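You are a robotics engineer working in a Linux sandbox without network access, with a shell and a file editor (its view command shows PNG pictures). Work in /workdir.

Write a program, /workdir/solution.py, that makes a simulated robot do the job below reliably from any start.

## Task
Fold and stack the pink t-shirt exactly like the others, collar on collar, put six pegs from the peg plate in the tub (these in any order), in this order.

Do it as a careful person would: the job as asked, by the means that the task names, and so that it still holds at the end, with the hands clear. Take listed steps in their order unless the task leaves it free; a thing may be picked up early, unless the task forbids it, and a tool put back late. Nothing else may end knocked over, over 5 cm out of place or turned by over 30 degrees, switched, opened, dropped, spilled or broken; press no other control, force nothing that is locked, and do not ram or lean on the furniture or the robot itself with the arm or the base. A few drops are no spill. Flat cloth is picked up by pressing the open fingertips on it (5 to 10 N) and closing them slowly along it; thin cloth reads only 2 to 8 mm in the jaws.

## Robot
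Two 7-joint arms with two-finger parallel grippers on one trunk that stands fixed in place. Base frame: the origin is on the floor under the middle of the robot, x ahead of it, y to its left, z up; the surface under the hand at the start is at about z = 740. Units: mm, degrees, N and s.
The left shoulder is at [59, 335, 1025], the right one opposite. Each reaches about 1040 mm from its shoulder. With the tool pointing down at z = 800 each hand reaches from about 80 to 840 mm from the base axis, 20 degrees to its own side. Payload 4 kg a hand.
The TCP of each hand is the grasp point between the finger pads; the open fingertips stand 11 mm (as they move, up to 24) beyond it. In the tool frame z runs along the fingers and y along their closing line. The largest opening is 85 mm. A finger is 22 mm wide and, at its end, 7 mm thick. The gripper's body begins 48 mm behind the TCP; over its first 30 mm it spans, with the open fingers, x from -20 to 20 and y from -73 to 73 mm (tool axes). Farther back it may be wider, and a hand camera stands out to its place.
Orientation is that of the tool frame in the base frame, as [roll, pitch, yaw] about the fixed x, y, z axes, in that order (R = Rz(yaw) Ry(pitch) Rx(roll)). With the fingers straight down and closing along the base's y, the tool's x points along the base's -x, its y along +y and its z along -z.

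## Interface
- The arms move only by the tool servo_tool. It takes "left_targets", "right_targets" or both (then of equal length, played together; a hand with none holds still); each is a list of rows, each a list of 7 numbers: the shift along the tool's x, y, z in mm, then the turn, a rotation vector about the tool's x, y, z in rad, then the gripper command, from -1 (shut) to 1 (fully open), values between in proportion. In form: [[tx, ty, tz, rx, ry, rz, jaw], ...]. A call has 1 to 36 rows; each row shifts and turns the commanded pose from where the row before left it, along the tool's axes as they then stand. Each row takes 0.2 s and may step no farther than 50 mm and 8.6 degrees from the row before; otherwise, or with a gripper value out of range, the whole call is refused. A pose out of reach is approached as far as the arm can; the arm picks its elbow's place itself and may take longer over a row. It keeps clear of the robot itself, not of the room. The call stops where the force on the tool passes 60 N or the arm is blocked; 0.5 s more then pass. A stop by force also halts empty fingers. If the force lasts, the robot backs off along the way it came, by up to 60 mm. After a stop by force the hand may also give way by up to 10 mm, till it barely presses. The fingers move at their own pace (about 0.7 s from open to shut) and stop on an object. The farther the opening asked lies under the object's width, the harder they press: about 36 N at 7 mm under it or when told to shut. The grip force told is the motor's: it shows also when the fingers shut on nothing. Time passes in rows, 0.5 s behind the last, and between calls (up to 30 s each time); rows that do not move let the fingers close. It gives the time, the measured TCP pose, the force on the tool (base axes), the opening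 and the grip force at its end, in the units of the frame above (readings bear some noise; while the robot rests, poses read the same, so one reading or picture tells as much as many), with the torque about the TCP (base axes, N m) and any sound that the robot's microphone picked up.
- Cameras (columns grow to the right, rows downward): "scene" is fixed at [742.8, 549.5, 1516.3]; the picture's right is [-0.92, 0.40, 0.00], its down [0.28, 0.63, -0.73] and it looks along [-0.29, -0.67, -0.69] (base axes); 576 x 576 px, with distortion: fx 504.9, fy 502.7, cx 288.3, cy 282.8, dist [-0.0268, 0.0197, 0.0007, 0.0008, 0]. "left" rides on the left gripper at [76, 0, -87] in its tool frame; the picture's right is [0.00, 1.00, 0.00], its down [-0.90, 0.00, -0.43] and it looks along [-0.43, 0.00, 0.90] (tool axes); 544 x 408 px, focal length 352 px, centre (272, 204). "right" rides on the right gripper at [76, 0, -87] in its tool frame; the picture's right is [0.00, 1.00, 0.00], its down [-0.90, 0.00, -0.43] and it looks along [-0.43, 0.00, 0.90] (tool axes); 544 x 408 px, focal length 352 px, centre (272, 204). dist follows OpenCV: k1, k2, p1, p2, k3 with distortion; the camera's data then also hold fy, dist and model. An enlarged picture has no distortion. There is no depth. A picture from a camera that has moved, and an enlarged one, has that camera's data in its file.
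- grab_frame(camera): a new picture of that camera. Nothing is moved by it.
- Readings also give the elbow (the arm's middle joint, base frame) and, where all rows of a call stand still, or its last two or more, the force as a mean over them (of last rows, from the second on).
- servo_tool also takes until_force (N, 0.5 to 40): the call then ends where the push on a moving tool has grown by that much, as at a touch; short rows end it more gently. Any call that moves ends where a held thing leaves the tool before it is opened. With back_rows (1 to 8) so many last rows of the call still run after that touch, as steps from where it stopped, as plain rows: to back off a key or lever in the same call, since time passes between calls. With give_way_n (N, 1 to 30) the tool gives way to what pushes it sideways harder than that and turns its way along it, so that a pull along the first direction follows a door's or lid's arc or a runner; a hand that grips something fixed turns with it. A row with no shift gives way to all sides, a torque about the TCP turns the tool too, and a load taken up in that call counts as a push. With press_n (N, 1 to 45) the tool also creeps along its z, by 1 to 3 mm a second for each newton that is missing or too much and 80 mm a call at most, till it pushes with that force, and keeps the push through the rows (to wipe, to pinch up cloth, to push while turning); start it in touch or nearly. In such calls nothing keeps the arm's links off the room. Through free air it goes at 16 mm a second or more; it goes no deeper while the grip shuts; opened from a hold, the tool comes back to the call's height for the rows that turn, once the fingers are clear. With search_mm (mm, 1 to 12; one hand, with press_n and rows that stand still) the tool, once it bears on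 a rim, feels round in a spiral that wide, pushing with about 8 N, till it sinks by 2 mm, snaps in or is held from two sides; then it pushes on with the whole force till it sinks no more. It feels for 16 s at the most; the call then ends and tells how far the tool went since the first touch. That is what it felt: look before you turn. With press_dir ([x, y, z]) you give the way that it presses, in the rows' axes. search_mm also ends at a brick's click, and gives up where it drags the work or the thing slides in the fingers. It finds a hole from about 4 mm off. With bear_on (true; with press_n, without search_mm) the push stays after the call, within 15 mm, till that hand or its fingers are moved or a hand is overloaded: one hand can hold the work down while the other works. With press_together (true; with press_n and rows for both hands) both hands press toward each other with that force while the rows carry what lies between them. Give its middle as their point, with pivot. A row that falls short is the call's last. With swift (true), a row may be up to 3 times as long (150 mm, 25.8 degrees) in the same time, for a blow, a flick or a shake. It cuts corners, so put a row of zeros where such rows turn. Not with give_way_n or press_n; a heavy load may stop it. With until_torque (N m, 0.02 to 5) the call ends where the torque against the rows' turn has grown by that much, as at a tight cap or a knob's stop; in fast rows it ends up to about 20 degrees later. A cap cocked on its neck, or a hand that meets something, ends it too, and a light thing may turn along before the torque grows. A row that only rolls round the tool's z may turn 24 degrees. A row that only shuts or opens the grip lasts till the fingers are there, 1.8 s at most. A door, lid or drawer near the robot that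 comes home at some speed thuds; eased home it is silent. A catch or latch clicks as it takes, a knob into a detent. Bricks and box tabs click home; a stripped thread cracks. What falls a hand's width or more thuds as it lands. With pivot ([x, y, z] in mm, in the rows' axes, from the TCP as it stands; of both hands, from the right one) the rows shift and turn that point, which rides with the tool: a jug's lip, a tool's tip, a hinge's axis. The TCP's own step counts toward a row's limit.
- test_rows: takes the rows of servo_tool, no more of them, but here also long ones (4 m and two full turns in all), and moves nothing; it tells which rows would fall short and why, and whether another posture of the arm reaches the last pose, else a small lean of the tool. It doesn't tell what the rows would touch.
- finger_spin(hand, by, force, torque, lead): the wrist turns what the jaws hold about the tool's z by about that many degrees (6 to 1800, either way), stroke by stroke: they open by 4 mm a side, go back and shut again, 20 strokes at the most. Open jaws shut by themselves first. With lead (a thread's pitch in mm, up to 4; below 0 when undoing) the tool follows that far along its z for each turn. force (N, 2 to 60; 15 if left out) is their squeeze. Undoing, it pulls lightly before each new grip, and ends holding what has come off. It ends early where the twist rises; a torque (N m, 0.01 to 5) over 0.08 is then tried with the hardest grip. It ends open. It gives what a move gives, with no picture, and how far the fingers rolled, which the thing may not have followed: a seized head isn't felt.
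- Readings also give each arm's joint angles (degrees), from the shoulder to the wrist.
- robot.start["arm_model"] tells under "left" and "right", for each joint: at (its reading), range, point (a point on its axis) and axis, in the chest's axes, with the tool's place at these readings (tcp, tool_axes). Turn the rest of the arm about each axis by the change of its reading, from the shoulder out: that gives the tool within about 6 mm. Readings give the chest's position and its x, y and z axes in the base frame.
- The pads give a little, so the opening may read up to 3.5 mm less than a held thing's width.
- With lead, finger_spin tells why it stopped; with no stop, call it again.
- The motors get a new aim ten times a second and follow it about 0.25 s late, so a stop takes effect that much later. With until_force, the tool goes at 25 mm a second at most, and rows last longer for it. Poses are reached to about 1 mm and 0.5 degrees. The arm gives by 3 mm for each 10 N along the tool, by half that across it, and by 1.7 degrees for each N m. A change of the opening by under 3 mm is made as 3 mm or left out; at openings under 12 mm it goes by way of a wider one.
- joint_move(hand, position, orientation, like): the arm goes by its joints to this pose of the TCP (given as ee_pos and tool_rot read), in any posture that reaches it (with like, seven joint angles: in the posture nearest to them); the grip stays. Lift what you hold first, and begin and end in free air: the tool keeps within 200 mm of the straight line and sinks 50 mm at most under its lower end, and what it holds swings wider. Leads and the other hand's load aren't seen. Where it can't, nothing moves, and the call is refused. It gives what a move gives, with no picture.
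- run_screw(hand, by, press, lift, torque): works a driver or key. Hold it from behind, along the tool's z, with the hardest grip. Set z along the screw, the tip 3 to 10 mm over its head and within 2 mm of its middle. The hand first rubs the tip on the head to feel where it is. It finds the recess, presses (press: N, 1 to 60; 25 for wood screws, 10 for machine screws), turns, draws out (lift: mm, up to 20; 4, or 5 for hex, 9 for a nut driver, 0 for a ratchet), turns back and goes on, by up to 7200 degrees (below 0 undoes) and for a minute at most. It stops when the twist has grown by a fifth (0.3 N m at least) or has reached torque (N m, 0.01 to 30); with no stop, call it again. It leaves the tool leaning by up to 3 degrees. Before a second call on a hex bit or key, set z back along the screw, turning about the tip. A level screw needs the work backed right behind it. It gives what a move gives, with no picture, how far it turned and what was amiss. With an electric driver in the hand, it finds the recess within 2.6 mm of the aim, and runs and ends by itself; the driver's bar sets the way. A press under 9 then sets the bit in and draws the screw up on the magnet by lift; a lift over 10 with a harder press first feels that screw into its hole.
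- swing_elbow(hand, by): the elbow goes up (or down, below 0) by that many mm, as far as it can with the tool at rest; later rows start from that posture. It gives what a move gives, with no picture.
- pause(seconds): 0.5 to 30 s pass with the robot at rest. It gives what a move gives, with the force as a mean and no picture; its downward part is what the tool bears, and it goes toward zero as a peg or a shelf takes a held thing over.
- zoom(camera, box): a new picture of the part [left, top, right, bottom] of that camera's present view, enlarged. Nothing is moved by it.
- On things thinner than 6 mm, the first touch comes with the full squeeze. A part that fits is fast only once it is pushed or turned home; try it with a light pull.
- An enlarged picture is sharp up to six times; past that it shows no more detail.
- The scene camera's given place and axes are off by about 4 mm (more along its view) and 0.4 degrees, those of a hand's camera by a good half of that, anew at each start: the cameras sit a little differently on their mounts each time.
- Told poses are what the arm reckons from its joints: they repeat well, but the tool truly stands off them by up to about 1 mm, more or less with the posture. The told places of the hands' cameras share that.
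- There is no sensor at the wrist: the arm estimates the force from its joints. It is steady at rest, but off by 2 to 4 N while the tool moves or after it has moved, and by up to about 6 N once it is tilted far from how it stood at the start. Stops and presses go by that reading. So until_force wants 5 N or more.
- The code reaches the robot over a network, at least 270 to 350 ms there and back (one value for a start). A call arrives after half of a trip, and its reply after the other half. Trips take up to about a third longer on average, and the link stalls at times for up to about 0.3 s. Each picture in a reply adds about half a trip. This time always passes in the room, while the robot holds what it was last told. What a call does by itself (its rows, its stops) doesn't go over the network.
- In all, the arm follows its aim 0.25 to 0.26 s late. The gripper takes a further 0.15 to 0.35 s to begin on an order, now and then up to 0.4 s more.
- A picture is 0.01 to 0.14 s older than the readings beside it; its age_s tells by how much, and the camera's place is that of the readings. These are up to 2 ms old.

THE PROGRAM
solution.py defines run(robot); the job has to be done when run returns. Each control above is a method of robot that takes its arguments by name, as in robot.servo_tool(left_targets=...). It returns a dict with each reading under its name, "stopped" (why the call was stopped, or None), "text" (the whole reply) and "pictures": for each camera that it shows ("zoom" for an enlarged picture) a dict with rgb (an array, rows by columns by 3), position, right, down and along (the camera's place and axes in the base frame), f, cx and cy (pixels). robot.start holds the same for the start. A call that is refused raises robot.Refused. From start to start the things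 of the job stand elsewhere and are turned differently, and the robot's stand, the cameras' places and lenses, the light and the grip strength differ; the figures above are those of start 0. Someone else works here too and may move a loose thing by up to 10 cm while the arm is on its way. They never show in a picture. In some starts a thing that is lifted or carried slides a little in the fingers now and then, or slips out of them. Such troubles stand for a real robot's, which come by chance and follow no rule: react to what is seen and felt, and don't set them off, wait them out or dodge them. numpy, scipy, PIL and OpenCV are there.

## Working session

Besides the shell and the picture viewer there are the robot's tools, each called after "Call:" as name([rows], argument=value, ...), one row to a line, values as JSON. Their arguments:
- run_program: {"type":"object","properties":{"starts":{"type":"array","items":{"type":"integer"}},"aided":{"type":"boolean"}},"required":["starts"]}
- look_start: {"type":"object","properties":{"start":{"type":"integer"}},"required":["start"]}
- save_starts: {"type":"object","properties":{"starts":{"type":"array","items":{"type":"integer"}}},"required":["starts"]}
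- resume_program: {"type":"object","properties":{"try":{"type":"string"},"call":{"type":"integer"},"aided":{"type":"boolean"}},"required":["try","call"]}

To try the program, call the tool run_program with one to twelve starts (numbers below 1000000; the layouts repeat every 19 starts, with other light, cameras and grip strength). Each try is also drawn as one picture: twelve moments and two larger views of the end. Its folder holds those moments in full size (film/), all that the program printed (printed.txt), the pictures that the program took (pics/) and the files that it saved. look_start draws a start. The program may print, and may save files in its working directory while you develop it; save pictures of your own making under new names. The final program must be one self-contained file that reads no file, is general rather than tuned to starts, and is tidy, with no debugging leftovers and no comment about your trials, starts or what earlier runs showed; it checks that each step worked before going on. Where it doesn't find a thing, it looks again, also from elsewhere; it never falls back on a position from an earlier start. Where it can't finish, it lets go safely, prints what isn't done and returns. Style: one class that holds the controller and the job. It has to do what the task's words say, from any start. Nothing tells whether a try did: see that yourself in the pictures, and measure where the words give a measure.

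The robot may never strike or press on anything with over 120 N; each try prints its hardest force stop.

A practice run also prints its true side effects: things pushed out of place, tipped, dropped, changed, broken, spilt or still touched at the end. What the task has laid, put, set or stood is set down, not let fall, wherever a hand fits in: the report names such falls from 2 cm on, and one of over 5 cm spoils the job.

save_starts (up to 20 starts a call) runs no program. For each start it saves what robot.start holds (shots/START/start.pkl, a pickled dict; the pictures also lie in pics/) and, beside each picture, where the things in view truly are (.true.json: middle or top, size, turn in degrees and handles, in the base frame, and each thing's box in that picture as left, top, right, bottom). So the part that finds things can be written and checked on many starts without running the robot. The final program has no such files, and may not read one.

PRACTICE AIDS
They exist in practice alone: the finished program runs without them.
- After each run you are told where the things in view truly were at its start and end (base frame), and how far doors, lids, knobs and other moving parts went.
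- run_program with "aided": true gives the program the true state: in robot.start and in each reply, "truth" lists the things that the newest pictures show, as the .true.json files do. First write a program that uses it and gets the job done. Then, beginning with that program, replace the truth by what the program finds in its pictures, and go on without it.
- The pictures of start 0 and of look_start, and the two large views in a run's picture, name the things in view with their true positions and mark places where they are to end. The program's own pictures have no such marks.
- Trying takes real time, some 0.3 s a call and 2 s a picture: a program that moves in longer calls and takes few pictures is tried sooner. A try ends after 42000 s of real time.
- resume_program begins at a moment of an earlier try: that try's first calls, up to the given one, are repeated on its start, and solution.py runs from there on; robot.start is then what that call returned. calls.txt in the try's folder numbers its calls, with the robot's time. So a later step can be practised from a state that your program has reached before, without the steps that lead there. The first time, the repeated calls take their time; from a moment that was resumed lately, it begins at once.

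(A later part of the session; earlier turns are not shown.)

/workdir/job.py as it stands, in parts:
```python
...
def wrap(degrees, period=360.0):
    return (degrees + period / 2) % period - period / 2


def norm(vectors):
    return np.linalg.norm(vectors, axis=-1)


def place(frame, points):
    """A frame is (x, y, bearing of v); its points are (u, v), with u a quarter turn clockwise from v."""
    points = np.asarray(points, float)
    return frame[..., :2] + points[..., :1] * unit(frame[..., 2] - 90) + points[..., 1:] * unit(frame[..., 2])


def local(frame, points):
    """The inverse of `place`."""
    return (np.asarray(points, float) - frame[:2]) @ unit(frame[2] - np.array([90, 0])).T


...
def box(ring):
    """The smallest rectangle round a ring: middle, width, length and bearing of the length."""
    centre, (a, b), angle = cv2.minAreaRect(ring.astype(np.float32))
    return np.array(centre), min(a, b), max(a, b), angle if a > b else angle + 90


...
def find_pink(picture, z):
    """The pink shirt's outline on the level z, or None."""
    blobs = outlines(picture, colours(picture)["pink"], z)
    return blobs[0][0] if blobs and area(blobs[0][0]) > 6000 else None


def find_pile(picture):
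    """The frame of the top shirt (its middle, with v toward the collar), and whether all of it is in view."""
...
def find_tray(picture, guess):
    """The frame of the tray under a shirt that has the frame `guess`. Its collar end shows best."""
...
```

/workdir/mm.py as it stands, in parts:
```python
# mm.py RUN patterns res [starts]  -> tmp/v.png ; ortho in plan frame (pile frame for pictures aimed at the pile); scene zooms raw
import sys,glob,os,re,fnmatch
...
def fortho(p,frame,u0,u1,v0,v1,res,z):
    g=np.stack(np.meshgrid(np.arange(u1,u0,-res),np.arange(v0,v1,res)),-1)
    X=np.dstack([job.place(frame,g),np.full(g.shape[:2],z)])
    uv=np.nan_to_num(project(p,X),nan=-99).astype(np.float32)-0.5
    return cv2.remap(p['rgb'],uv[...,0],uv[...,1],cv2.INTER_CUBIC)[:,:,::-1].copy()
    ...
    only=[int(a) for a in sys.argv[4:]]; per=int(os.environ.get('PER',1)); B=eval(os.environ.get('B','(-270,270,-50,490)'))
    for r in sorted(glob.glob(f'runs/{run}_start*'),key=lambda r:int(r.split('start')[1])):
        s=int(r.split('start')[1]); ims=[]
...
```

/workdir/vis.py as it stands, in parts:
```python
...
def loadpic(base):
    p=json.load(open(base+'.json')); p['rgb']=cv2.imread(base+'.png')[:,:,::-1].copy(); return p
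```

Call:
run_program(starts=[342,343,344,346,348,350,352,353,355,356,357,358])

```text
start 342: the program ran to its end; ended at 545 s after 215 calls; force stops 0; side effects: none; picture: runs/031_start342/film.png
truly, at the start (base frame, mm): pink t-shirt middle [868.0, -22.0, 772.0], its own corners (two of the hem, then the upper outer ends) [[947.0, -19.0, 741.0], [875.0, -26.0, 741.0], [820.0, 78.0, 741.0], [922.0, -100.0, 741.0]], the middle of its top edge [784.0, 2.0, 745.0], 20% lying open; peg middle [449.0, 68.0, 752.0], turned -159.0 degrees; tub top [640.0, 22.0, 744.0], turned -6.0 degrees; peg middle [443.0, 107.0, 752.0], turned 18.0 degrees; peg middle [497.0, -35.0, 752.0], turned 21.0 degrees; peg middle [476.0, -3.0, 752.0], turned -161.0 degrees; peg middle [470.0, 36.0, 752.0], turned 25.0 degrees; peg middle [422.0, 140.0, 752.0], turned -156.0 degrees; grooved post middle [600.0, 315.0, 829.0], turned -90.0 degrees; grooved post middle [600.0, 365.0, 829.0], turned -90.0 degrees; top frame middle [400.0, 320.0, 745.0], turned -90.0 degrees; peg plate middle [460.0, 52.0, 745.0], turned -159.0 degrees; corner knob middle [520.0, 310.0, 752.0], turned -90.0 degrees; grooved post middle [600.0, 415.0, 829.0], turned -90.0 degrees; corner knob middle [520.0, 365.0, 752.0], turned -90.0 degrees; tub middle [640.0, 22.0, 778.0], turned -6.0 degrees
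truly, at the end (base frame, mm): pink t-shirt middle [470.0, -744.0, 804.0], its own corners (two of the hem, then the upper outer ends) [[511.0, -676.0, 798.0], [534.0, -739.0, 794.0], [497.0, -685.0, 816.0], [528.0, -723.0, 805.0]], the middle of its top edge [587.0, -703.0, 787.0], 26% lying open; peg middle [633.0, 10.0, 752.0], turned -61.0 degrees; tub top [639.0, 18.0, 744.0], turned -7.0 degrees; peg middle [646.0, 23.0, 752.0], turned 119.0 degrees; peg middle [641.0, 8.0, 768.0], turned 7.0 degrees; peg middle [638.0, 28.0, 768.0], turned -173.0 degrees; peg middle [630.0, 9.0, 784.0], turned -64.0 degrees; peg middle [648.0, 23.0, 784.0], turned 113.0 degrees; peg plate middle [460.0, 52.0, 745.0], turned -159.0 degrees; top frame middle [400.0, 320.0, 745.0], turned -90.0 degrees; grooved post middle [600.0, 315.0, 829.0], turned -90.0 degrees

start 343: the program ran to its end; ended at 511 s after 207 calls; force stops 0; side effects: none; picture: runs/031_start343/film.png
truly, at the start (base frame, mm): pink t-shirt middle [765.0, -65.0, 772.0], its own corners (two of the hem, then the upper outer ends) [[844.0, -64.0, 741.0], [771.0, -69.0, 741.0], [719.0, 36.0, 741.0], [817.0, -144.0, 741.0]], the middle of its top edge [682.0, -39.0, 745.0], 21% lying open; peg middle [393.0, -45.0, 752.0], turned -165.0 degrees; tub top [590.0, -16.0, 744.0], turned -11.0 degrees; peg middle [389.0, -6.0, 752.0], turned 18.0 degrees; peg middle [412.0, -79.0, 752.0], turned 21.0 degrees; peg middle [365.0, 66.0, 752.0], turned 16.0 degrees; peg middle [345.0, 100.0, 752.0], turned -162.0 degrees; peg middle [369.0, 27.0, 752.0], turned -158.0 degrees; grooved post middle [550.0, 315.0, 829.0], turned -90.0 degrees; grooved post middle [550.0, 365.0,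 829.0], turned -90.0 degrees; tub middle [590.0, -16.0, 778.0], turned -11.0 degrees; peg plate middle [379.0, 10.0, 745.0], turned 18.0 degrees; corner knob middle [470.0, 310.0, 752.0], turned -90.0 degrees; grooved post middle [550.0, 415.0, 829.0], turned -90.0 degrees; top frame middle [350.0, 320.0, 745.0], turned -90.0 degrees; corner knob middle [470.0, 365.0, 752.0], turned -90.0 degrees
truly, at the end (base frame, mm): pink t-shirt middle [421.0, -689.0, 802.0], its own corners (two of the hem, then the upper outer ends) [[505.0, -656.0, 788.0], [478.0, -764.0, 790.0], [462.0, -649.0, 808.0], [477.0, -735.0, 798.0]], the middle of its top edge [543.0, -702.0, 787.0], 28% lying open; peg middle [596.0, -29.0, 752.0], turned -7.0 degrees; tub top [594.0, -22.0, 744.0], turned -10.0 degrees; peg middle [591.0, -9.0, 753.0], turned 180.0 degrees; peg middle [610.0, -30.0, 768.0], turned 67.0 degrees; peg middle [594.0, -23.0, 769.0], turned -113.0 degrees; peg middle [597.0, -38.0, 784.0], turned -6.0 degrees; peg middle [589.0, -8.0, 785.0], turned 176.0 degrees; grooved post middle [550.0, 415.0, 829.0], turned -90.0 degrees; grooved post middle [550.0, 365.0, 829.0], turned -90.0 degrees; grooved post middle [550.0, 315.0, 829.0], turned -90.0 degrees; corner knob middle [470.0, 420.0, 752.0], turned -90.0 degrees; peg plate middle [379.0, 11.0, 745.0], turned 18.0 degrees; corner knob middle [470.0, 365.0, 752.0], turned -90.0 degrees; corner knob middle [470.0, 310.0, 752.0], turned -90.0 degrees

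start 344: the program ran to its end; ended at 509 s after 204 calls; force stops 0; side effects: none; picture: runs/031_start344/film.png
truly, at the start (base frame, mm): pink t-shirt middle [784.0, 12.0, 772.0], its own corners (two of the hem, then the upper outer ends) [[863.0, 19.0, 741.0], [791.0, 9.0, 741.0], [732.0, 109.0, 741.0], [842.0, -63.0, 741.0]], the middle of its top edge [700.0, 32.0, 745.0], 21% lying open; peg middle [317.0, -100.0, 752.0], turned -17.0 degrees; tub top [597.0, 16.0, 744.0], turned 7.0 degrees; peg middle [348.0, 10.0, 752.0], turned 164.0 degrees; peg middle [374.0, 81.0, 752.0], turned 160.0 degrees; peg middle [323.0, -62.0, 752.0], turned 157.0 degrees; peg middle [343.0, -29.0, 752.0], turned -20.0 degrees; peg middle [368.0, 43.0, 752.0], turned -22.0 degrees; grooved post middle [550.0, 315.0, 829.0], turned -90.0 degrees; grooved post middle [550.0, 365.0, 829.0], turned -90.0 degrees; corner knob middle [470.0, 310.0, 752.0], turned -90.0 degrees; grooved post middle [550.0, 415.0, 829.0], turned -90.0 degrees; tub middle [597.0, 16.0, 778.0], turned 7.0 degrees; corner knob middle [470.0, 365.0, 752.0], turned -90.0 degrees; top frame middle [350.0, 320.0, 745.0], turned -90.0 degrees; corner knob middle [470.0, 420.0, 752.0], turned -90.0 degrees
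truly, at the end (base frame, mm): pink t-shirt middle [418.0, -627.0, 801.0], its own corners (two of the hem, then the upper outer ends) [[497.0, -618.0, 796.0], [452.0, -706.0, 790.0], [475.0, -597.0, 809.0], [442.0, -664.0, 801.0]], the middle of its top edge [537.0, -675.0, 787.0], 28% lying open; peg middle [589.0, 5.0, 752.0], turned -64.0 degrees; tub top [595.0, 12.0, 744.0], turned 8.0 degrees; peg middle [612.0, 20.0, 752.0], turned 122.0 degrees; peg middle [598.0, 1.0, 768.0], turned 3.0 degrees; peg middle [595.0, 22.0, 768.0], turned -171.0 degrees; peg middle [585.0, 5.0, 784.0], turned -66.0 degrees; peg middle [602.0, 16.0, 784.0], turned 111.0 degrees; peg plate middle [345.0, -10.0, 745.0], turned -20.0 degrees; folded yellow t-shirt middle [446.0, -637.0, 754.0], turned -115.0 degrees; clothes tray middle [443.0, -639.0, 746.0], turned -114.0 degrees

start 346: the program ran to its end; ended at 524 s after 204 calls; force stops 0; side effects: none; picture: runs/031_start346/film.png
truly, at the start (base frame, mm): pink t-shirt middle [737.0, 227.0, 772.0], its own corners (two of the hem, then the upper outer ends) [[816.0, 216.0, 741.0], [743.0, 222.0, 741.0], [708.0, 333.0, 741.0], [776.0, 140.0, 741.0]], the middle of its top edge [659.0, 265.0, 745.0], 21% lying open; peg middle [352.0, 322.0, 752.0], turned 167.0 degrees; tub top [537.0, 312.0, 744.0], turned -1.0 degrees; peg middle [335.0, 248.0, 752.0], turned 171.0 degrees; peg middle [318.0, 174.0, 752.0], turned 164.0 degrees; peg middle [334.0, 209.0, 752.0], turned -13.0 degrees; peg middle [351.0, 283.0, 752.0], turned -15.0 degrees; peg middle [317.0, 135.0, 752.0], turned -10.0 degrees; grooved post middle [500.0, 565.0, 829.0], turned -90.0 degrees; grooved post middle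 [500.0, 615.0, 829.0], turned -90.0 degrees; grooved post middle [500.0, 665.0, 829.0], turned -90.0 degrees; corner knob middle [420.0, 560.0, 752.0], turned -90.0 degrees; corner knob middle [420.0, 615.0, 752.0], turned -90.0 degrees; corner knob middle [420.0, 670.0, 752.0], turned -90.0 degrees; top frame middle [300.0, 570.0, 745.0], turned -90.0 degrees; peg plate middle [335.0, 228.0, 745.0], turned -13.0 degrees
truly, at the end (base frame, mm): pink t-shirt middle [349.0, -427.0, 803.0], its own corners (two of the hem, then the upper outer ends) [[409.0, -380.0, 787.0], [412.0, -466.0, 791.0], [368.0, -381.0, 811.0], [408.0, -480.0, 794.0]], the middle of its top edge [475.0, -414.0, 787.0], 27% lying open; peg middle [535.0, 300.0, 752.0], turned -36.0 degrees; tub top [537.0, 309.0, 744.0], turned -1.0 degrees; peg middle [545.0, 320.0, 752.0], turned 146.0 degrees; peg middle [543.0, 301.0, 768.0], turned 33.0 degrees; peg middle [531.0, 318.0, 768.0], turned -144.0 degrees; peg middle [532.0, 301.0, 784.0], turned -37.0 degrees; peg middle [544.0, 320.0, 784.0], turned 139.0 degrees; folded blue t-shirt middle [367.0, -428.0, 775.0], turned -82.0 degrees; peg plate middle [335.0, 229.0, 745.0], turned -13.0 degrees; folded yellow t-shirt middle [379.0, -419.0, 754.0], turned -85.0 degrees; clothes tray middle [372.0, -423.0, 746.0], turned -84.0 degrees

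start 348: the program ran to its end; ended at 591 s after 247 calls; force stops 0; side effects: none; picture: runs/031_start348/film.png
truly, at the start (base frame, mm): pink t-shirt middle [934.0, -155.0, 772.0], its own corners (two of the hem, then the upper outer ends) [[1012.0, -140.0, 741.0], [941.0, -158.0, 741.0], [872.0, -64.0, 741.0], [999.0, -224.0, 741.0]], the middle of its top edge [848.0, -144.0, 745.0], 21% lying open; peg middle [468.0, -137.0, 752.0], turned -1.0 degrees; peg middle [461.0, -213.0, 752.0], turned -5.0 degrees; peg middle [456.0, -174.0, 752.0], turned 173.0 degrees; peg middle [475.0, -61.0, 752.0], turned -8.0 degrees; peg middle [470.0, -23.0, 752.0], turned 178.0 degrees; peg middle [463.0, -98.0, 752.0], turned 175.0 degrees; grooved post middle [700.0, 165.0, 829.0], turned -90.0 degrees; grooved post middle [700.0, 215.0, 829.0], turned -90.0 degrees; corner knob middle [620.0, 160.0, 752.0], turned -90.0 degrees; top frame middle [500.0, 170.0, 745.0], turned -90.0 degrees; grooved post middle [700.0, 265.0, 829.0], turned -90.0 degrees; corner knob middle [620.0, 215.0, 752.0], turned -90.0 degrees; peg plate middle [465.0, -118.0, 745.0], turned 175.0 degrees; corner knob middle [620.0, 270.0, 752.0], turned -90.0 degrees; tub middle [741.0, -193.0, 778.0], turned -13.0 degrees
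truly, at the end (base frame, mm): pink t-shirt middle [576.0, -800.0, 801.0], its own corners (two of the hem, then the upper outer ends) [[652.0, -777.0, 789.0], [615.0, -820.0, 792.0], [653.0, -813.0, 798.0], [614.0, -857.0, 787.0]], the middle of its top edge [702.0, -832.0, 773.0], 29% lying open; peg middle [756.0, -198.0, 768.0], turned 49.0 degrees; peg middle [738.0, -183.0, 768.0], turned -135.0 degrees; peg middle [745.0, -204.0, 784.0], turned -24.0 degrees; peg middle [749.0, -182.0, 784.0], turned 155.0 degrees; peg plate middle [465.0, -118.0, 745.0], turned 175.0 degrees; grooved post middle [700.0, 265.0, 829.0], turned -90.0 degrees

start 350: the program ran to its end; ended at 492 s after 201 calls; force stops 0; side effects: none; picture: runs/031_start350/film.png
truly, at the start (base frame, mm): pink t-shirt middle [839.0, 165.0, 772.0], its own corners (two of the hem, then the upper outer ends) [[915.0, 188.0, 741.0], [847.0, 163.0, 741.0], [768.0, 250.0, 741.0], [911.0, 103.0, 741.0]], the middle of its top edge [752.0, 168.0, 745.0], 20% lying open; peg middle [440.0, 227.0, 752.0], turned 164.0 degrees; peg middle [414.0, 155.0, 752.0], turned 157.0 degrees; peg middle [409.0, 117.0, 752.0], turned -17.0 degrees; peg middle [460.0, 260.0, 752.0], turned -22.0 degrees; peg middle [465.0, 298.0, 752.0], turned 160.0 degrees; peg middle [434.0, 188.0, 752.0], turned -20.0 degrees; grooved post middle [600.0, 465.0, 829.0], turned -90.0 degrees; grooved post middle [600.0, 515.0, 829.0], turned -90.0 degrees; top frame middle [400.0, 470.0, 745.0], turned -90.0 degrees; corner knob middle [520.0, 460.0, 752.0], turned -90.0 degrees; peg plate middle [437.0, 208.0, 745.0], turned -20.0 degrees; grooved post middle [600.0, 565.0, 829.0],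 turned -90.0 degrees; corner knob middle [520.0, 515.0, 752.0], turned -90.0 degrees; corner knob middle [520.0, 570.0, 752.0], turned -90.0 degrees; tub middle [643.0, 143.0, 778.0], turned 10.0 degrees
truly, at the end (base frame, mm): pink t-shirt middle [440.0, -539.0, 802.0], its own corners (two of the hem, then the upper outer ends) [[511.0, -492.0, 790.0], [513.0, -568.0, 792.0], [482.0, -495.0, 805.0], [490.0, -553.0, 796.0]], the middle of its top edge [557.0, -547.0, 787.0], 27% lying open; peg middle [636.0, 132.0, 752.0], turned -51.0 degrees; tub top [643.0, 140.0, 744.0], turned 10.0 degrees; peg middle [657.0, 152.0, 753.0], turned 133.0 degrees; peg middle [648.0, 125.0, 768.0], turned 13.0 degrees; peg middle [640.0, 142.0, 769.0], turned -170.0 degrees; peg middle [631.0, 129.0, 784.0], turned -52.0 degrees; peg middle [648.0, 147.0, 785.0], turned 127.0 degrees; peg plate middle [437.0, 208.0, 745.0], turned -20.0 degrees

start 352: the program ran to its end; ended at 499 s after 201 calls; force stops 0; side effects: none; picture: runs/031_start352/film.png
truly, at the start (base frame, mm): pink t-shirt middle [749.0, 424.0, 772.0], its own corners (two of the hem, then the upper outer ends) [[828.0, 427.0, 741.0], [756.0, 420.0, 741.0], [701.0, 523.0, 741.0], [803.0, 346.0, 741.0]], the middle of its top edge [665.0, 447.0, 745.0], 21% lying open; peg middle [369.0, 451.0, 752.0], turned -34.0 degrees; tub top [552.0, 426.0, 744.0], turned 1.0 degrees; peg middle [292.0, 320.0, 752.0], turned -31.0 degrees; peg middle [331.0, 385.0, 752.0], turned -27.0 degrees; peg middle [305.0, 356.0, 752.0], turned 147.0 degrees; peg middle [382.0, 487.0, 752.0], turned 152.0 degrees; peg middle [343.0, 422.0, 752.0], turned 149.0 degrees; tub middle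 [552.0, 426.0, 778.0], turned 1.0 degrees; grooved post middle [500.0, 765.0, 829.0], turned -90.0 degrees; grooved post middle [500.0, 815.0, 829.0], turned -90.0 degrees; corner knob middle [420.0, 760.0, 752.0], turned -90.0 degrees; peg plate middle [337.0, 403.0, 745.0], turned 149.0 degrees; folded blue t-shirt middle [364.0, -213.0, 775.0], turned -89.0 degrees; folded yellow t-shirt middle [374.0, -209.0, 754.0], turned -91.0 degrees; clothes tray middle [369.0, -208.0, 746.0], turned -90.0 degrees
truly, at the end (base frame, mm): pink t-shirt middle [346.0, -213.0, 802.0], its own corners (two of the hem, then the upper outer ends) [[409.0, -191.0, 790.0], [411.0, -243.0, 796.0], [373.0, -149.0, 810.0], [403.0, -216.0, 808.0]], the middle of its top edge [471.0, -204.0, 787.0], 26% lying open; peg middle [558.0, 413.0, 752.0], turned -28.0 degrees; tub top [560.0, 416.0, 744.0], turned 2.0 degrees; peg middle [569.0, 430.0, 753.0], turned 153.0 degrees; peg middle [571.0, 407.0, 768.0], turned 40.0 degrees; peg middle [554.0, 415.0, 769.0], turned -141.0 degrees; peg middle [557.0, 403.0, 784.0], turned -27.0 degrees; peg middle [563.0, 422.0, 786.0], turned 153.0 degrees; folded blue t-shirt middle [359.0, -216.0, 775.0], turned -88.0 degrees; folded yellow t-shirt middle [369.0, -211.0, 754.0], turned -91.0 degrees; peg plate middle [337.0, 403.0, 745.0], turned 149.0 degrees; clothes tray middle [364.0, -211.0, 746.0], turned -89.0 degrees

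start 353: the program ran to its end; ended at 635 s after 272 calls; force stops 0; side effects: none; picture: runs/031_start353/film.png
truly, at the start (base frame, mm): pink t-shirt middle [843.0, -286.0, 772.0], its own corners (two of the hem, then the upper outer ends) [[919.0, -264.0, 741.0], [851.0, -288.0, 741.0], [772.0, -202.0, 741.0], [915.0, -349.0, 741.0]], the middle of its top edge [757.0, -284.0, 745.0], 20% lying open; peg middle [405.0, -319.0, 752.0], turned 13.0 degrees; peg middle [391.0, -244.0, 752.0], turned 10.0 degrees; peg middle [362.0, -133.0, 752.0], turned -170.0 degrees; peg middle [376.0, -208.0, 752.0], turned -166.0 degrees; peg middle [390.0, -283.0, 752.0], turned -173.0 degrees; peg middle [377.0, -169.0, 752.0], turned 8.0 degrees; top frame middle [400.0, 70.0, 745.0], turned -90.0 degrees; grooved post middle [600.0, 65.0, 829.0], turned -90.0 degrees; corner knob middle [520.0, 60.0, 752.0], turned -90.0 degrees; grooved post middle [600.0, 115.0, 829.0], turned -90.0 degrees; corner knob middle [520.0, 115.0, 752.0], turned -90.0 degrees; tub middle [636.0, -279.0, 778.0], turned -5.0 degrees; grooved post middle [600.0, 165.0, 829.0], turned -90.0 degrees; corner knob middle [520.0, 170.0, 752.0], turned -90.0 degrees; peg plate middle [384.0, -226.0, 745.0], turned 10.0 degrees
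truly, at the end (base frame, mm): pink t-shirt middle [458.0, -900.0, 798.0], its own corners (two of the hem, then the upper outer ends) [[512.0, -827.0, 787.0], [570.0, -947.0, 790.0], [473.0, -841.0, 805.0], [522.0, -920.0, 797.0]], the middle of its top edge [565.0, -845.0, 787.0], 30% lying open; peg middle [643.0, -284.0, 768.0], turned 42.0 degrees; peg middle [625.0, -270.0, 768.0], turned -139.0 degrees; peg middle [631.0, -289.0, 784.0], turned -28.0 degrees; peg middle [642.0, -267.0, 784.0], turned 146.0 degrees; grooved post middle [600.0, 165.0, 829.0], turned -90.0 degrees; grooved post middle [600.0, 115.0, 829.0], turned -90.0 degrees; peg plate middle [384.0, -232.0, 745.0], turned 10.0 degrees; corner knob middle [520.0, 170.0, 752.0], turned -90.0 degrees; grooved post middle [600.0, 65.0, 829.0], turned -90.0 degrees; corner knob middle [520.0, 115.0, 752.0], turned -90.0 degrees

start 355: the program ran to its end; ended at 536 s after 209 calls; force stops 0; side effects: none; picture: runs/031_start355/film.png
truly, at the start (base frame, mm): pink t-shirt middle [807.0, -11.0, 772.0], its own corners (two of the hem, then the upper outer ends) [[887.0, -12.0, 741.0], [814.0, -15.0, 741.0], [765.0, 91.0, 741.0], [857.0, -92.0, 741.0]], the middle of its top edge [725.0, 17.0, 745.0], 21% lying open; peg middle [386.0, 28.0, 752.0], turned 67.0 degrees; tub top [585.0, 0.0, 744.0], turned -5.0 degrees; peg middle [418.0, 5.0, 752.0], turned -116.0 degrees; peg middle [348.0, 35.0, 752.0], turned -109.0 degrees; peg middle [456.0, -2.0, 752.0], turned 70.0 degrees; peg middle [316.0, 58.0, 752.0], turned 65.0 degrees; peg middle [278.0, 66.0, 752.0], turned -113.0 degrees; grooved post middle [550.0, 315.0, 829.0], turned -90.0 degrees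; grooved post middle [550.0, 365.0, 829.0], turned -90.0 degrees; grooved post middle [550.0, 415.0, 829.0], turned -90.0 degrees; corner knob middle [470.0, 310.0, 752.0], turned -90.0 degrees; corner knob middle [470.0, 365.0, 752.0], turned -90.0 degrees; top frame middle [350.0, 320.0, 745.0], turned -90.0 degrees; corner knob middle [470.0, 420.0, 752.0], turned -90.0 degrees; tub middle [585.0, 0.0, 778.0], turned -5.0 degrees
truly, at the end (base frame, mm): pink t-shirt middle [417.0, -691.0, 801.0], its own corners (two of the hem, then the upper outer ends) [[462.0, -614.0, 792.0], [483.0, -709.0, 792.0], [448.0, -658.0, 808.0], [480.0, -724.0, 801.0]], the middle of its top edge [540.0, -648.0, 785.0], 30% lying open; peg middle [573.0, -5.0, 752.0], turned 110.0 degrees; tub top [586.0, 2.0, 744.0], turned -6.0 degrees; peg middle [592.0, -2.0, 752.0], turned -69.0 degrees; peg middle [588.0, -8.0, 768.0], turned -179.0 degrees; peg middle [588.0, 14.0, 768.0], turned 2.0 degrees; peg middle [576.0, -3.0, 784.0], turned 111.0 degrees; peg middle [598.0, 3.0, 784.0], turned -67.0 degrees; peg plate middle [367.0, 32.0, 745.0], turned 67.0 degrees

start 356: the program ran to its end; ended at 508 s after 204 calls; force stops 0; side effects: none; picture: runs/031_start356/film.png
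truly, at the start (base frame, mm): pink t-shirt middle [864.0, 110.0, 772.0], its own corners (two of the hem, then the upper outer ends) [[943.0, 112.0, 741.0], [870.0, 106.0, 741.0], [818.0, 211.0, 741.0], [916.0, 31.0, 741.0]], the middle of its top edge [781.0, 136.0, 745.0], 20% lying open; peg middle [496.0, 196.0, 752.0], turned 135.0 degrees; tub top [646.0, 45.0, 744.0], turned -8.0 degrees; peg middle [443.0, 142.0, 752.0], turned 139.0 degrees; peg middle [389.0, 88.0, 752.0], turned 132.0 degrees; peg middle [368.0, 56.0, 752.0], turned -42.0 degrees; peg middle [421.0, 109.0, 752.0], turned -45.0 degrees; peg middle [475.0, 163.0, 752.0], turned -47.0 degrees; grooved post middle [600.0, 415.0, 829.0], turned -90.0 degrees; grooved post middle [600.0, 465.0, 829.0], turned -90.0 degrees; corner knob middle [520.0, 410.0, 752.0], turned -90.0 degrees; top frame middle [400.0, 420.0, 745.0], turned -90.0 degrees; peg plate middle [432.0, 126.0, 745.0], turned -45.0 degrees; corner knob middle [520.0, 465.0, 752.0], turned -90.0 degrees; grooved post middle [600.0, 515.0, 829.0], turned -90.0 degrees; corner knob middle [520.0, 520.0, 752.0], turned -90.0 degrees
truly, at the end (base frame, mm): pink t-shirt middle [438.0, -628.0, 804.0], its own corners (two of the hem, then the upper outer ends) [[518.0, -613.0, 793.0], [493.0, -667.0, 791.0], [473.0, -599.0, 811.0], [499.0, -651.0, 815.0]], the middle of its top edge [555.0, -669.0, 787.0], 26% lying open; peg middle [634.0, 31.0, 752.0], turned -62.0 degrees; tub top [639.0, 39.0, 744.0], turned -10.0 degrees; peg middle [655.0, 46.0, 753.0], turned 117.0 degrees; peg middle [642.0, 24.0, 768.0], turned 1.0 degrees; peg middle [640.0, 42.0, 769.0], turned -180.0 degrees; peg middle [626.0, 30.0, 784.0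], turned -64.0 degrees; peg middle [644.0, 41.0, 786.0], turned 116.0 degrees; peg plate middle [436.0, 131.0, 745.0], turned -45.0 degrees

start 357: the program ran to its end; ended at 519 s after 205 calls; force stops 0; side effects: none; picture: runs/031_start357/film.png
truly, at the start (base frame, mm): pink t-shirt middle [903.0, 109.0, 772.0], its own corners (two of the hem, then the upper outer ends) [[981.0, 100.0, 741.0], [909.0, 104.0, 741.0], [870.0, 214.0, 741.0], [944.0, 24.0, 741.0]], the middle of its top edge [823.0, 144.0, 745.0], 21% lying open; peg middle [420.0, 173.0, 752.0], turned 41.0 degrees; peg middle [524.0, 62.0, 752.0], turned 46.0 degrees; peg middle [472.0, 117.0, 752.0], turned 43.0 degrees; peg middle [388.0, 195.0, 752.0], turned -137.0 degrees; peg middle [492.0, 84.0, 752.0], turned -140.0 degrees; peg middle [440.0, 139.0, 752.0], turned -133.0 degrees; grooved post middle [650.0, 415.0, 829.0], turned -90.0 degrees; grooved post middle [650.0, 465.0, 829.0], turned -90.0 degrees; corner knob middle [570.0, 410.0, 752.0], turned -90.0 degrees; top frame middle [450.0, 420.0, 745.0], turned -90.0 degrees; grooved post middle [650.0, 515.0, 829.0], turned -90.0 degrees; corner knob middle [570.0, 465.0, 752.0], turned -90.0 degrees; corner knob middle [570.0, 520.0, 752.0], turned -90.0 degrees; peg plate middle [456.0, 128.0, 745.0], turned 43.0 degrees; tub middle [690.0, 129.0, 778.0], turned -9.0 degrees
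truly, at the end (base frame, mm): pink t-shirt middle [484.0, -582.0, 801.0], its own corners (two of the hem, then the upper outer ends) [[550.0, -567.0, 790.0], [542.0, -605.0, 789.0], [499.0, -532.0, 803.0], [530.0, -626.0, 800.0]], the middle of its top edge [613.0, -571.0, 787.0], 27% lying open; peg middle [683.0, 117.0, 752.0], turned -53.0 degrees; tub top [691.0, 125.0, 744.0], turned -9.0 degrees; peg middle [697.0, 132.0, 752.0], turned 127.0 degrees; peg middle [693.0, 113.0, 768.0], turned 18.0 degrees; peg middle [688.0, 136.0, 768.0], turned -162.0 degrees; peg middle [683.0, 116.0, 784.0], turned -54.0 degrees; peg middle [699.0, 133.0, 784.0], turned 125.0 degrees; peg plate middle [456.0, 128.0, 745.0], turned 43.0 degrees; folded blue t-shirt middle [511.0, -591.0, 775.0], turned -86.0 degrees

start 358: the program ran to its end; ended at 541 s after 212 calls; force stops 0; side effects: none; picture: runs/031_start358/film.png
truly, at the start (base frame, mm): pink t-shirt middle [774.0, 98.0, 772.0], its own corners (two of the hem, then the upper outer ends) [[852.0, 108.0, 741.0], [781.0, 95.0, 741.0], [717.0, 194.0, 741.0], [834.0, 26.0, 741.0]], the middle of its top edge [688.0, 115.0, 745.0], 20% lying open; peg middle [344.0, 8.0, 752.0], turned -179.0 degrees; tub top [579.0, 161.0, 744.0], turned -21.0 degrees; peg middle [345.0, 123.0, 752.0], turned 0.0 degrees; peg middle [354.0, -29.0, 752.0], turned 3.0 degrees; peg middle [349.0, 47.0, 752.0], turned 7.0 degrees; peg middle [335.0, 160.0, 752.0], turned -174.0 degrees; peg middle [339.0, 84.0, 752.0], turned -177.0 degrees; grooved post middle [550.0, 415.0, 829.0], turned -90.0 degrees; grooved post middle [550.0, 465.0, 829.0], turned -90.0 degrees; tub middle [579.0, 161.0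, 778.0], turned -21.0 degrees; corner knob middle [470.0, 410.0, 752.0], turned -90.0 degrees; grooved post middle [550.0, 515.0, 829.0], turned -90.0 degrees; leaflet middle [819.0, -290.0, 873.0], turned -90.0 degrees; corner knob middle [470.0, 465.0, 752.0], turned -90.0 degrees; top frame middle [350.0, 420.0, 745.0], turned -90.0 degrees
truly, at the end (base frame, mm): pink t-shirt middle [400.0, -545.0, 801.0], its own corners (two of the hem, then the upper outer ends) [[445.0, -537.0, 791.0], [421.0, -601.0, 794.0], [461.0, -584.0, 802.0], [463.0, -554.0, 796.0]], the middle of its top edge [521.0, -603.0, 769.0], 31% lying open; peg middle [574.0, 145.0, 752.0], turned -55.0 degrees; peg middle [593.0, 162.0, 753.0], turned 127.0 degrees; peg middle [584.0, 141.0, 768.0], turned 13.0 degrees; peg middle [574.0, 156.0, 769.0], turned -168.0 degrees; peg middle [566.0, 142.0, 784.0], turned -55.0 degrees; peg middle [580.0, 158.0, 786.0], turned 120.0 degrees; peg plate middle [344.0, 66.0, 745.0], turned -177.0 degrees; folded blue t-shirt middle [406.0, -542.0, 775.0], turned -110.0 degrees; folded yellow t-shirt middle [416.0, -539.0, 754.0], turned -112.0 degrees
```

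```bash
cd /workdir; cmp solution.py final.py && echo same; ls runs/031_start342 runs/031_start342/film; ls runs/031_start342/pics | tr '\n' ' '; cat runs/031_start3*/printed.txt | head; cat vis.py | head -50; grep -n "def fortho" -A8 mm.py; cat runs/031_start342/pics/$(ls runs/031_start342/pics | grep json | tail -1)
```

```text
same
runs/031_start342:
calls.txt
film
film.png
pics
printed.txt
solution.py

runs/031_start342/film:
00_0s.png
01_32s.png
02_57s.png
03_84s.png
04_114s.png
05_145s.png
06_186s.png
07_232s.png
08_288s.png
09_359s.png
10_446s.png
11_545s.png
000_left.json 000_left.png 000_right.json 000_right.png 000_scene.json 000_scene.png 005_left.json 005_left.png 006_right.json 006_right.png 009_right.json 009_right.png 015_right.json 015_right.png 018_right.json 018_right.png 024_right.json 024_right.png 027_right.json 027_right.png 031_right.json 031_right.png 035_right.json 035_right.png 047_right.json 047_right.png 062_right.json 062_right.png 076_right.json 076_right.png 087_right.json 087_right.png 097_right.json 097_right.png 107_right.json 107_right.png 118_right.json 118_right.png 128_right.json 128_right.png 131_right.json 131_right.png 146_right.json 146_right.png 149_right.json 149_right.png 160_right.json 160_right.png 172_right.json 172_right.png 177_left.json 177_left.png 180_left.json 180_left.png 182_left.json 182_left.png 189_left.json 189_left.png 194_left.json 194_left.png 200_left.json 200_left.png 206_left.json 206_left.png 212_left.json 212_left.png 218_left.json 218_left.png 224_left.json 224_left.png 229_left.json 229_left.png 236_left.json 236_left.png 242_left.json 242_left.png 244_left.json 244_left.png 251_left.json 251_left.png 258_left.json 258_left.png import numpy as np, cv2, pickle, json
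def project(p, X):
    X=np.asarray(X,float); d=X-np.array(p['position'])
    z=d@np.array(p['along']); z=np.where(z>1,z,np.nan); x=d@np.array(p['right'])/z; y=d@np.array(p['down'])/z
    if 'dist' in p:
        k1,k2,p1,p2,k3=p['dist']; r2=x*x+y*y; g=1+k1*r2+k2*r2**2+k3*r2**3
        bad=r2>1.5
        x,y=x*g+2*p1*x*y+p2*(r2+2*x*x), y*g+p1*(r2+2*y*y)+2*p2*x*y
        x=np.where(bad,np.nan,x)
    return np.stack([p['f']*x+p['cx'],p.get('fy',p['f'])*y+p['cy']],-1)
def ortho(p,x0,x1,y0,y1,res=2,z=740):
    "image up=+x, left=+y"
    xs=np.arange(x1,x0,-res); ys=np.arange(y1,y0,-res)
    X=np.stack([*np.meshgrid(xs,ys,indexing='ij'),np.full((len(xs),len(ys)),z)],-1)
    uv=np.nan_to_num(project(p,X),nan=-99).astype(np.float32)-0.5
    return cv2.remap(p['rgb'],uv[...,0],uv[...,1],cv2.INTER_LINEAR)[:,:,::-1].copy()
def grid(im,x0,x1,y0,y1,res,st=100):
    for x in range(int(np.ceil(x0/st))*st,int(x1),st):
        v=int((x1-x)/res); cv2.line(im,(0,v),(8,v),(0,255,255),1); cv2.putText(im,str(x),(10,v+4),0,.35,(0,255,255),1)
        for y in range(int(np.ceil(y0/st))*st,int(y1),st):
            u=int((y1-y)/res); cv2.circle(im,(u,v),1,(0,255,255),-1)
    for y in range(int(np.ceil(y0/st))*st,int(y1),st):
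        u=int((y1-y)/res); cv2.putText(im,str(y),(u-12,10),0,.35,(0,255,255),1)
    return im
def loadpic(base):
    p=json.load(open(base+'.json')); p['rgb']=cv2.imread(base+'.png')[:,:,::-1].copy(); return p
5:def fortho(p,frame,u0,u1,v0,v1,res,z):
6-    g=np.stack(np.meshgrid(np.arange(u1,u0,-res),np.arange(v0,v1,res)),-1)
7-    X=np.dstack([job.place(frame,g),np.full(g.shape[:2],z)])
8-    uv=np.nan_to_num(project(p,X),nan=-99).astype(np.float32)-0.5
9-    return cv2.remap(p['rgb'],uv[...,0],uv[...,1],cv2.INTER_CUBIC)[:,:,::-1].copy()
10-def tile(f,res,B=(-270,270,-50,490)):
11-    d=pickle.load(open(f,'rb')); p=d['pic']; H=int(np.ceil((B[3]-B[2])/res))
12-    if p['rgb'].shape[:2]!=(408,544) or p['f']>420:
13-        return cv2.resize(p['rgb'][:,:,::-1],(H,H),interpolation=cv2.INTER_AREA)
{"position": [381.5, 143.4, 1260.9], "right": [-0.005, -1.0, 0.0034], "down": [-1.0, 0.005, 0.0065], "along": [-0.0065, -0.0034, -1.0], "f": 352.1, "cx": 272.0, "cy": 204.0, "age_s": 0.101}
```

```bash
cd /workdir && cat > tmp/fin2.py <<'E'
# fin2.py RUN [starts]: judge runs of the final file from pics/
import sys,glob,os; sys.path.insert(0,'/workdir')
from mm import *
from vis import loadpic
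import job as J
run=sys.argv[1]; cols=[]; N=int(os.environ.get('N',300))
for r in sorted(glob.glob(f'runs/{run}_start*'),key=lambda r:int(r.split('start')[1])):
    s=r.split('start')[1]
    if sys.argv[2:] and s not in sys.argv[2:]: continue
    piles=[]; stacks=[]; flat=[]
    for f in sorted(glob.glob(r+'/pics/*.json')):
        if 'scene' in f or '/000_' in f or 'true' in f: continue
        p=loadpic(f[:-5]); p={k:(np.array(v) if isinstance(v,list) else v) for k,v in p.items()}
        fr,whole=J.find_pile(p)
        if fr is not None and whole:
            t=J.find_tray(p,fr)
            if t is not None and p['position'][2]<1330: piles.append((fr,t,f)); stacks=[]
            continue
        ring=J.find_pink(p,J.PILE_TOP+18)
        if ring is not None and piles:
            c,w,l,a=J.box(ring)
            for turn in (piles[-1][1][2],piles[0][1][2]):
                t=J.find_tray(p,np.r_[c,turn])
                if t is not None and J.norm(t[:2]-c)<60 and abs(J.wrap(t[2]-turn))<40 and p['position'][2]<1400: stacks.append((p,t,ring,f)); break
    if not stacks: print(s,'no stack'); continue
    fr,t0,_=piles[-1]; p,t,ring,f=stacks[-1]
    pile=np.r_[J.place(t,J.local(t0,fr[:2])),fr[2]+t[2]-t0[2]]
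    o=J.local(pile,ring); b=np.array([-o.min(0),o.max(0)])-(J.PILE_WIDTH/2,J.PILE_LENGTH/2)
    home=piles[0][1]
    print(s,f[-14:-5],'beyond sides',b[:,0].round(),'fold/collar',b[:,1].round(),'size',np.ptp(o,axis=0).round(),'turn',round(J.wrap(J.box(ring)[3]-pile[2],90)),'tray off',np.r_[t[:2]-home[:2],J.wrap(t[2]-home[2])].round(),'pile in tray',J.local(piles[0][1],piles[0][0][:2]).round(),J.local(t0,fr[:2]).round())
    im=fortho(p,pile+[0,0,180],-160,160,-160,160,1,804); cv2.rectangle(im,(66,46),(254,274),(0,255,0),1); im=cv2.resize(im,(N,N),interpolation=cv2.INTER_AREA)
    cv2.putText(im,s,(2,14),0,.5,(0,255,255),1); cols.append(im)
P=int(os.environ.get('PER',4))
while len(cols)%P and len(cols)>P: cols.append(cols[0]*0)
cv2.imwrite('tmp/v.png',np.vstack([np.hstack(cols[i:i+P]) for i in range(0,len(cols),P)]))
E
N=320 python3 tmp/fin2.py 031
```

```text
342 172_right beyond sides [  8. -12.] fold/collar [-13.  25.] size [185. 240.] turn -7 tray off [  2.  -2. 179.] pile in tray [ 4. -7.] [ 3. -7.]
343 168_right beyond sides [-8. 10.] fold/collar [-12.  19.] size [191. 236.] turn 4 tray off [  5.  -5. 179.] pile in tray [ 4. -5.] [ 3. -4.]
344 163_right beyond sides [-2. -8.] fold/collar [-4. 17.] size [179. 242.] turn 0 tray off [  -0.   10. -179.] pile in tray [ 5. -5.] [ 4. -5.]
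346 164_right beyond sides [-0. -4.] fold/collar [-9. 15.] size [184. 235.] turn -1 tray off [   3.    6. -180.] pile in tray [ 4. -5.] [ 5. -5.]
348 212_right beyond sides [-4. -1.] fold/collar [ 1. 16.] size [183. 246.] turn 1 tray off [ -5.   7. 177.] pile in tray [ 4. -9.] [  3. -10.]
350 161_right beyond sides [ 1. -8.] fold/collar [-13.  11.] size [182. 227.] turn -1 tray off [  4.   0. 179.] pile in tray [ 5. -6.] [ 4. -5.]
352 161_right beyond sides [ 2. -6.] fold/collar [-6. 13.] size [185. 236.] turn 5 tray off [  -1.   -2. -179.] pile in tray [ 3. -6.] [ 7. -5.]
353 238_right beyond sides [17.  2.] fold/collar [-12.  18.] size [208. 235.] turn 3 tray off [  3.   4. 179.] pile in tray [ 5. -8.] [ 4. -9.]
355 170_right beyond sides [13.  0.] fold/collar [-2. 20.] size [202. 247.] turn -3 tray off [ -1.   2. 180.] pile in tray [ 4. -7.] [ 4. -7.]
356 164_right beyond sides [-3. -7.] fold/collar [-16.  22.] size [179. 235.] turn 1 tray off [  4.   2. 179.] pile in tray [ 4. -6.] [ 3. -6.]
357 163_right beyond sides [-2.  6.] fold/collar [-13.  20.] size [193. 236.] turn 5 tray off [ -1.  -4. 179.] pile in tray [ 4. -8.] [ 4. -6.]
358 168_right beyond sides [ 17. -14.] fold/collar [ 7. 15.] size [192. 250.] turn -2 tray off [ -1.   3. 179.] pile in tray [ 5. -6.] [ 4. -6.]
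```

View /workdir/tmp/v.png

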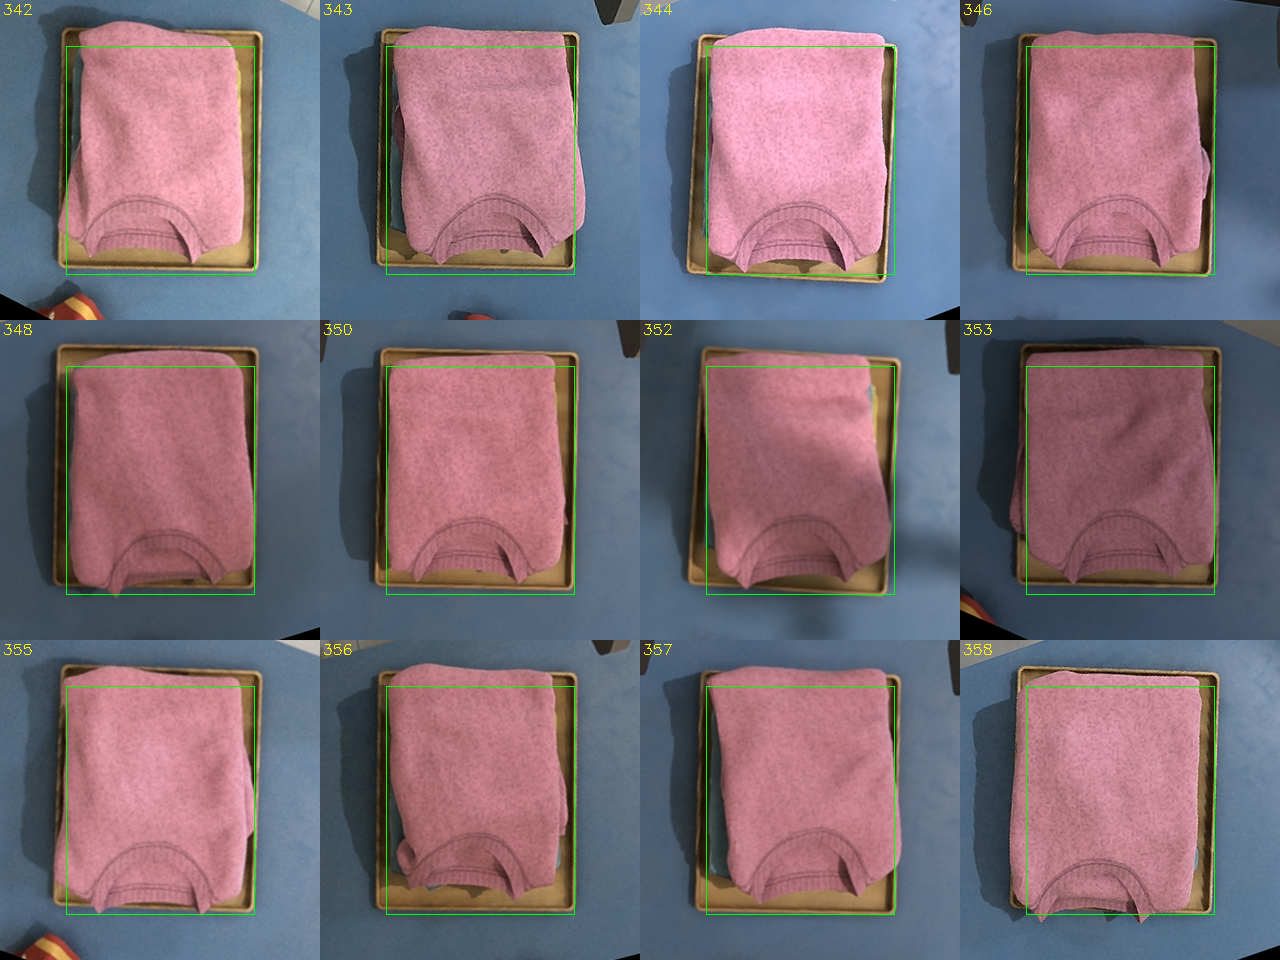

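```bash
cd /workdir && sed -i 's/for turn in (piles\[-1\]\[1\]\[2\],piles\[0\]\[1\]\[2\]):/for turn in (piles[0][1][2],):/' tmp/fin2.py && N=320 python3 tmp/fin2.py 031
```

```text
342 172_right beyond sides [-7.  4.] fold/collar [11.  1.] size [186. 241.] turn -7 tray off [ 1. -1. -1.] pile in tray [ 4. -7.] [ 3. -7.]
343 168_right beyond sides [ 13. -11.] fold/collar [6. 1.] size [191. 236.] turn 4 tray off [ 2. -1. -1.] pile in tray [ 4. -5.] [ 3. -4.]
344 163_right beyond sides [  3. -12.] fold/collar [13.  0.] size [179. 243.] turn 1 tray off [ 6.  6. -0.] pile in tray [ 5. -5.] [ 4. -5.]
346 164_right beyond sides [  6. -10.] fold/collar [4. 2.] size [184. 235.] turn -1 tray off [2. 5. 0.] pile in tray [ 4. -5.] [ 5. -5.]
348 212_right beyond sides [  5. -10.] fold/collar [-2. 19.] size [183. 246.] turn 0 tray off [-4.  7. -3.] pile in tray [ 4. -9.] [  3. -10.]
350 161_right beyond sides [-0. -7.] fold/collar [-2. -1.] size [182. 227.] turn -1 tray off [ 0. -0. -1.] pile in tray [ 5. -6.] [ 4. -5.]
352 161_right beyond sides [  7. -11.] fold/collar [-1.  9.] size [186. 236.] turn 5 tray off [-5. -3.  1.] pile in tray [ 3. -6.] [ 7. -5.]
353 238_right beyond sides [10.  9.] fold/collar [-1.  6.] size [208. 234.] turn 2 tray off [3. 3. 0.] pile in tray [ 5. -8.] [ 4. -9.]
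355 170_right beyond sides [8. 5.] fold/collar [ 5. 13.] size [202. 248.] turn -3 tray off [-2.  2. -0.] pile in tray [ 4. -7.] [ 4. -7.]
356 164_right beyond sides [ -1. -10.] fold/collar [11. -4.] size [177. 236.] turn 0 tray off [ 5.  2. -0.] pile in tray [ 4. -6.] [ 3. -6.]
357 163_right beyond sides [12. -8.] fold/collar [11. -4.] size [193. 236.] turn 5 tray off [ 3. -2. -0.] pile in tray [ 4. -8.] [ 4. -6.]
358 168_right beyond sides [-4.  8.] fold/collar [ 5. 18.] size [193. 251.] turn -3 tray off [-0.  1.  0.] pile in tray [ 5. -6.] [ 4. -6.]
```

View /workdir/tmp/v.png

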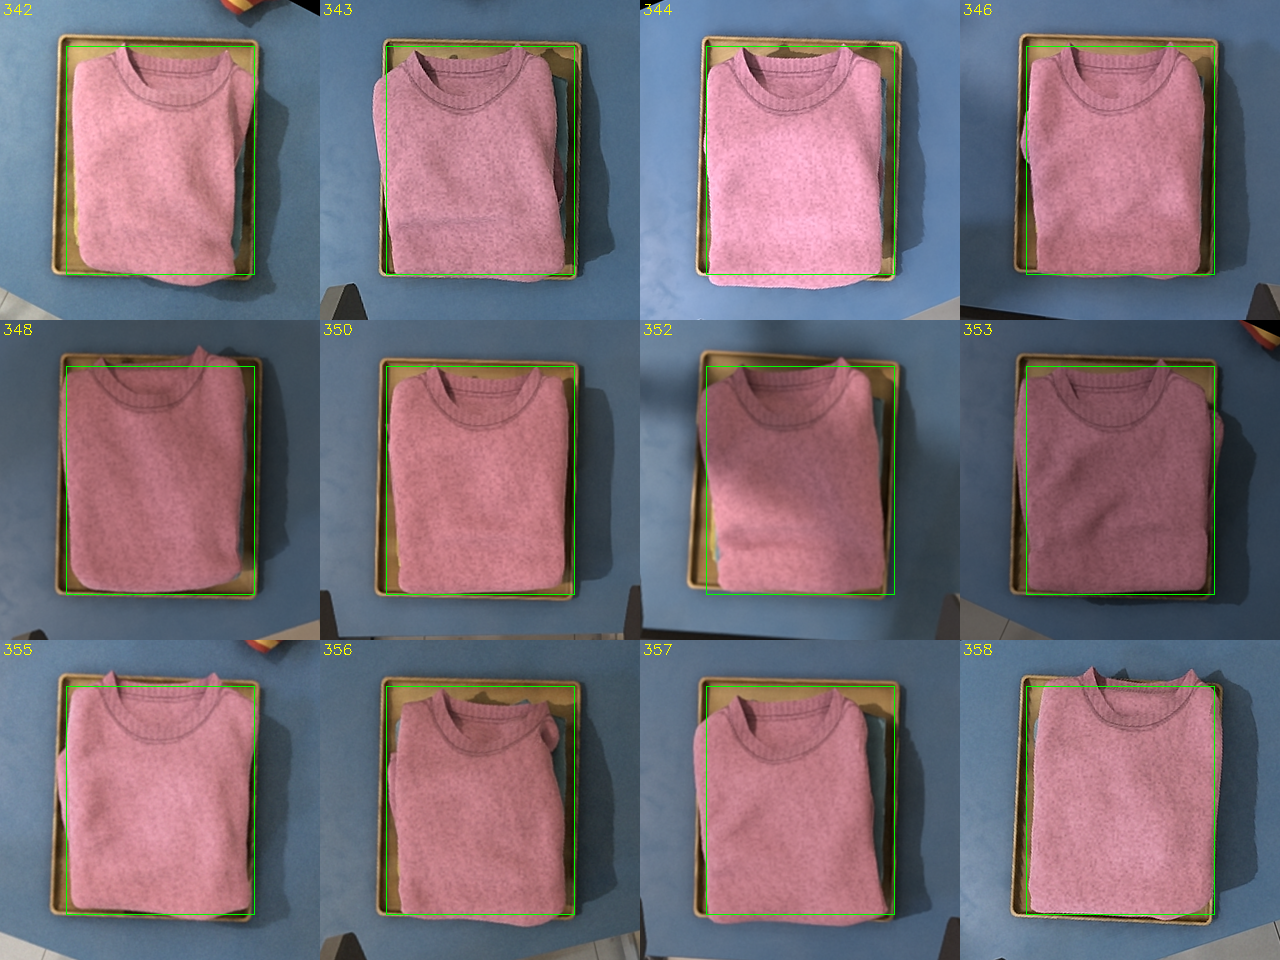

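```bash
cd /workdir && sed -i 's/-160,160,-160,160,1,804); cv2.rectangle(im,(66,46),(254,274),(0,255,0),1)/-160,160,-160,160,.5,804); cv2.rectangle(im,(131,91),(509,549),(0,255,0),1)/' tmp/fin2.py && N=600 PER=2 python3 tmp/fin2.py 031 356 353 342 358 >/dev/null; cp tmp/v.png tmp/v1.png; python3 - <<'E'
import cv2,glob,numpy as np,sys
sys.path.insert(0,'/workdir')
from vis import *
import job as J
ims=[]
for r in sorted(glob.glob('/workdir/runs/031_start*')):
    f=[x for x in sorted(glob.glob(r+'/pics/*.json')) if 'scene' not in x][-1]; p=loadpic(f[:-5])
    im=p['rgb'][:,:,::-1].copy(); im=cv2.resize(im,(408,306),interpolation=cv2.INTER_AREA); cv2.putText(im,r[-3:],(2,14),0,.5,(0,255,255),1); ims.append(im)
cv2.imwrite('/workdir/tmp/v2.png',np.vstack([np.hstack(ims[i:i+4]) for i in range(0,12,4)]))
E
```

```text
(no output)
```

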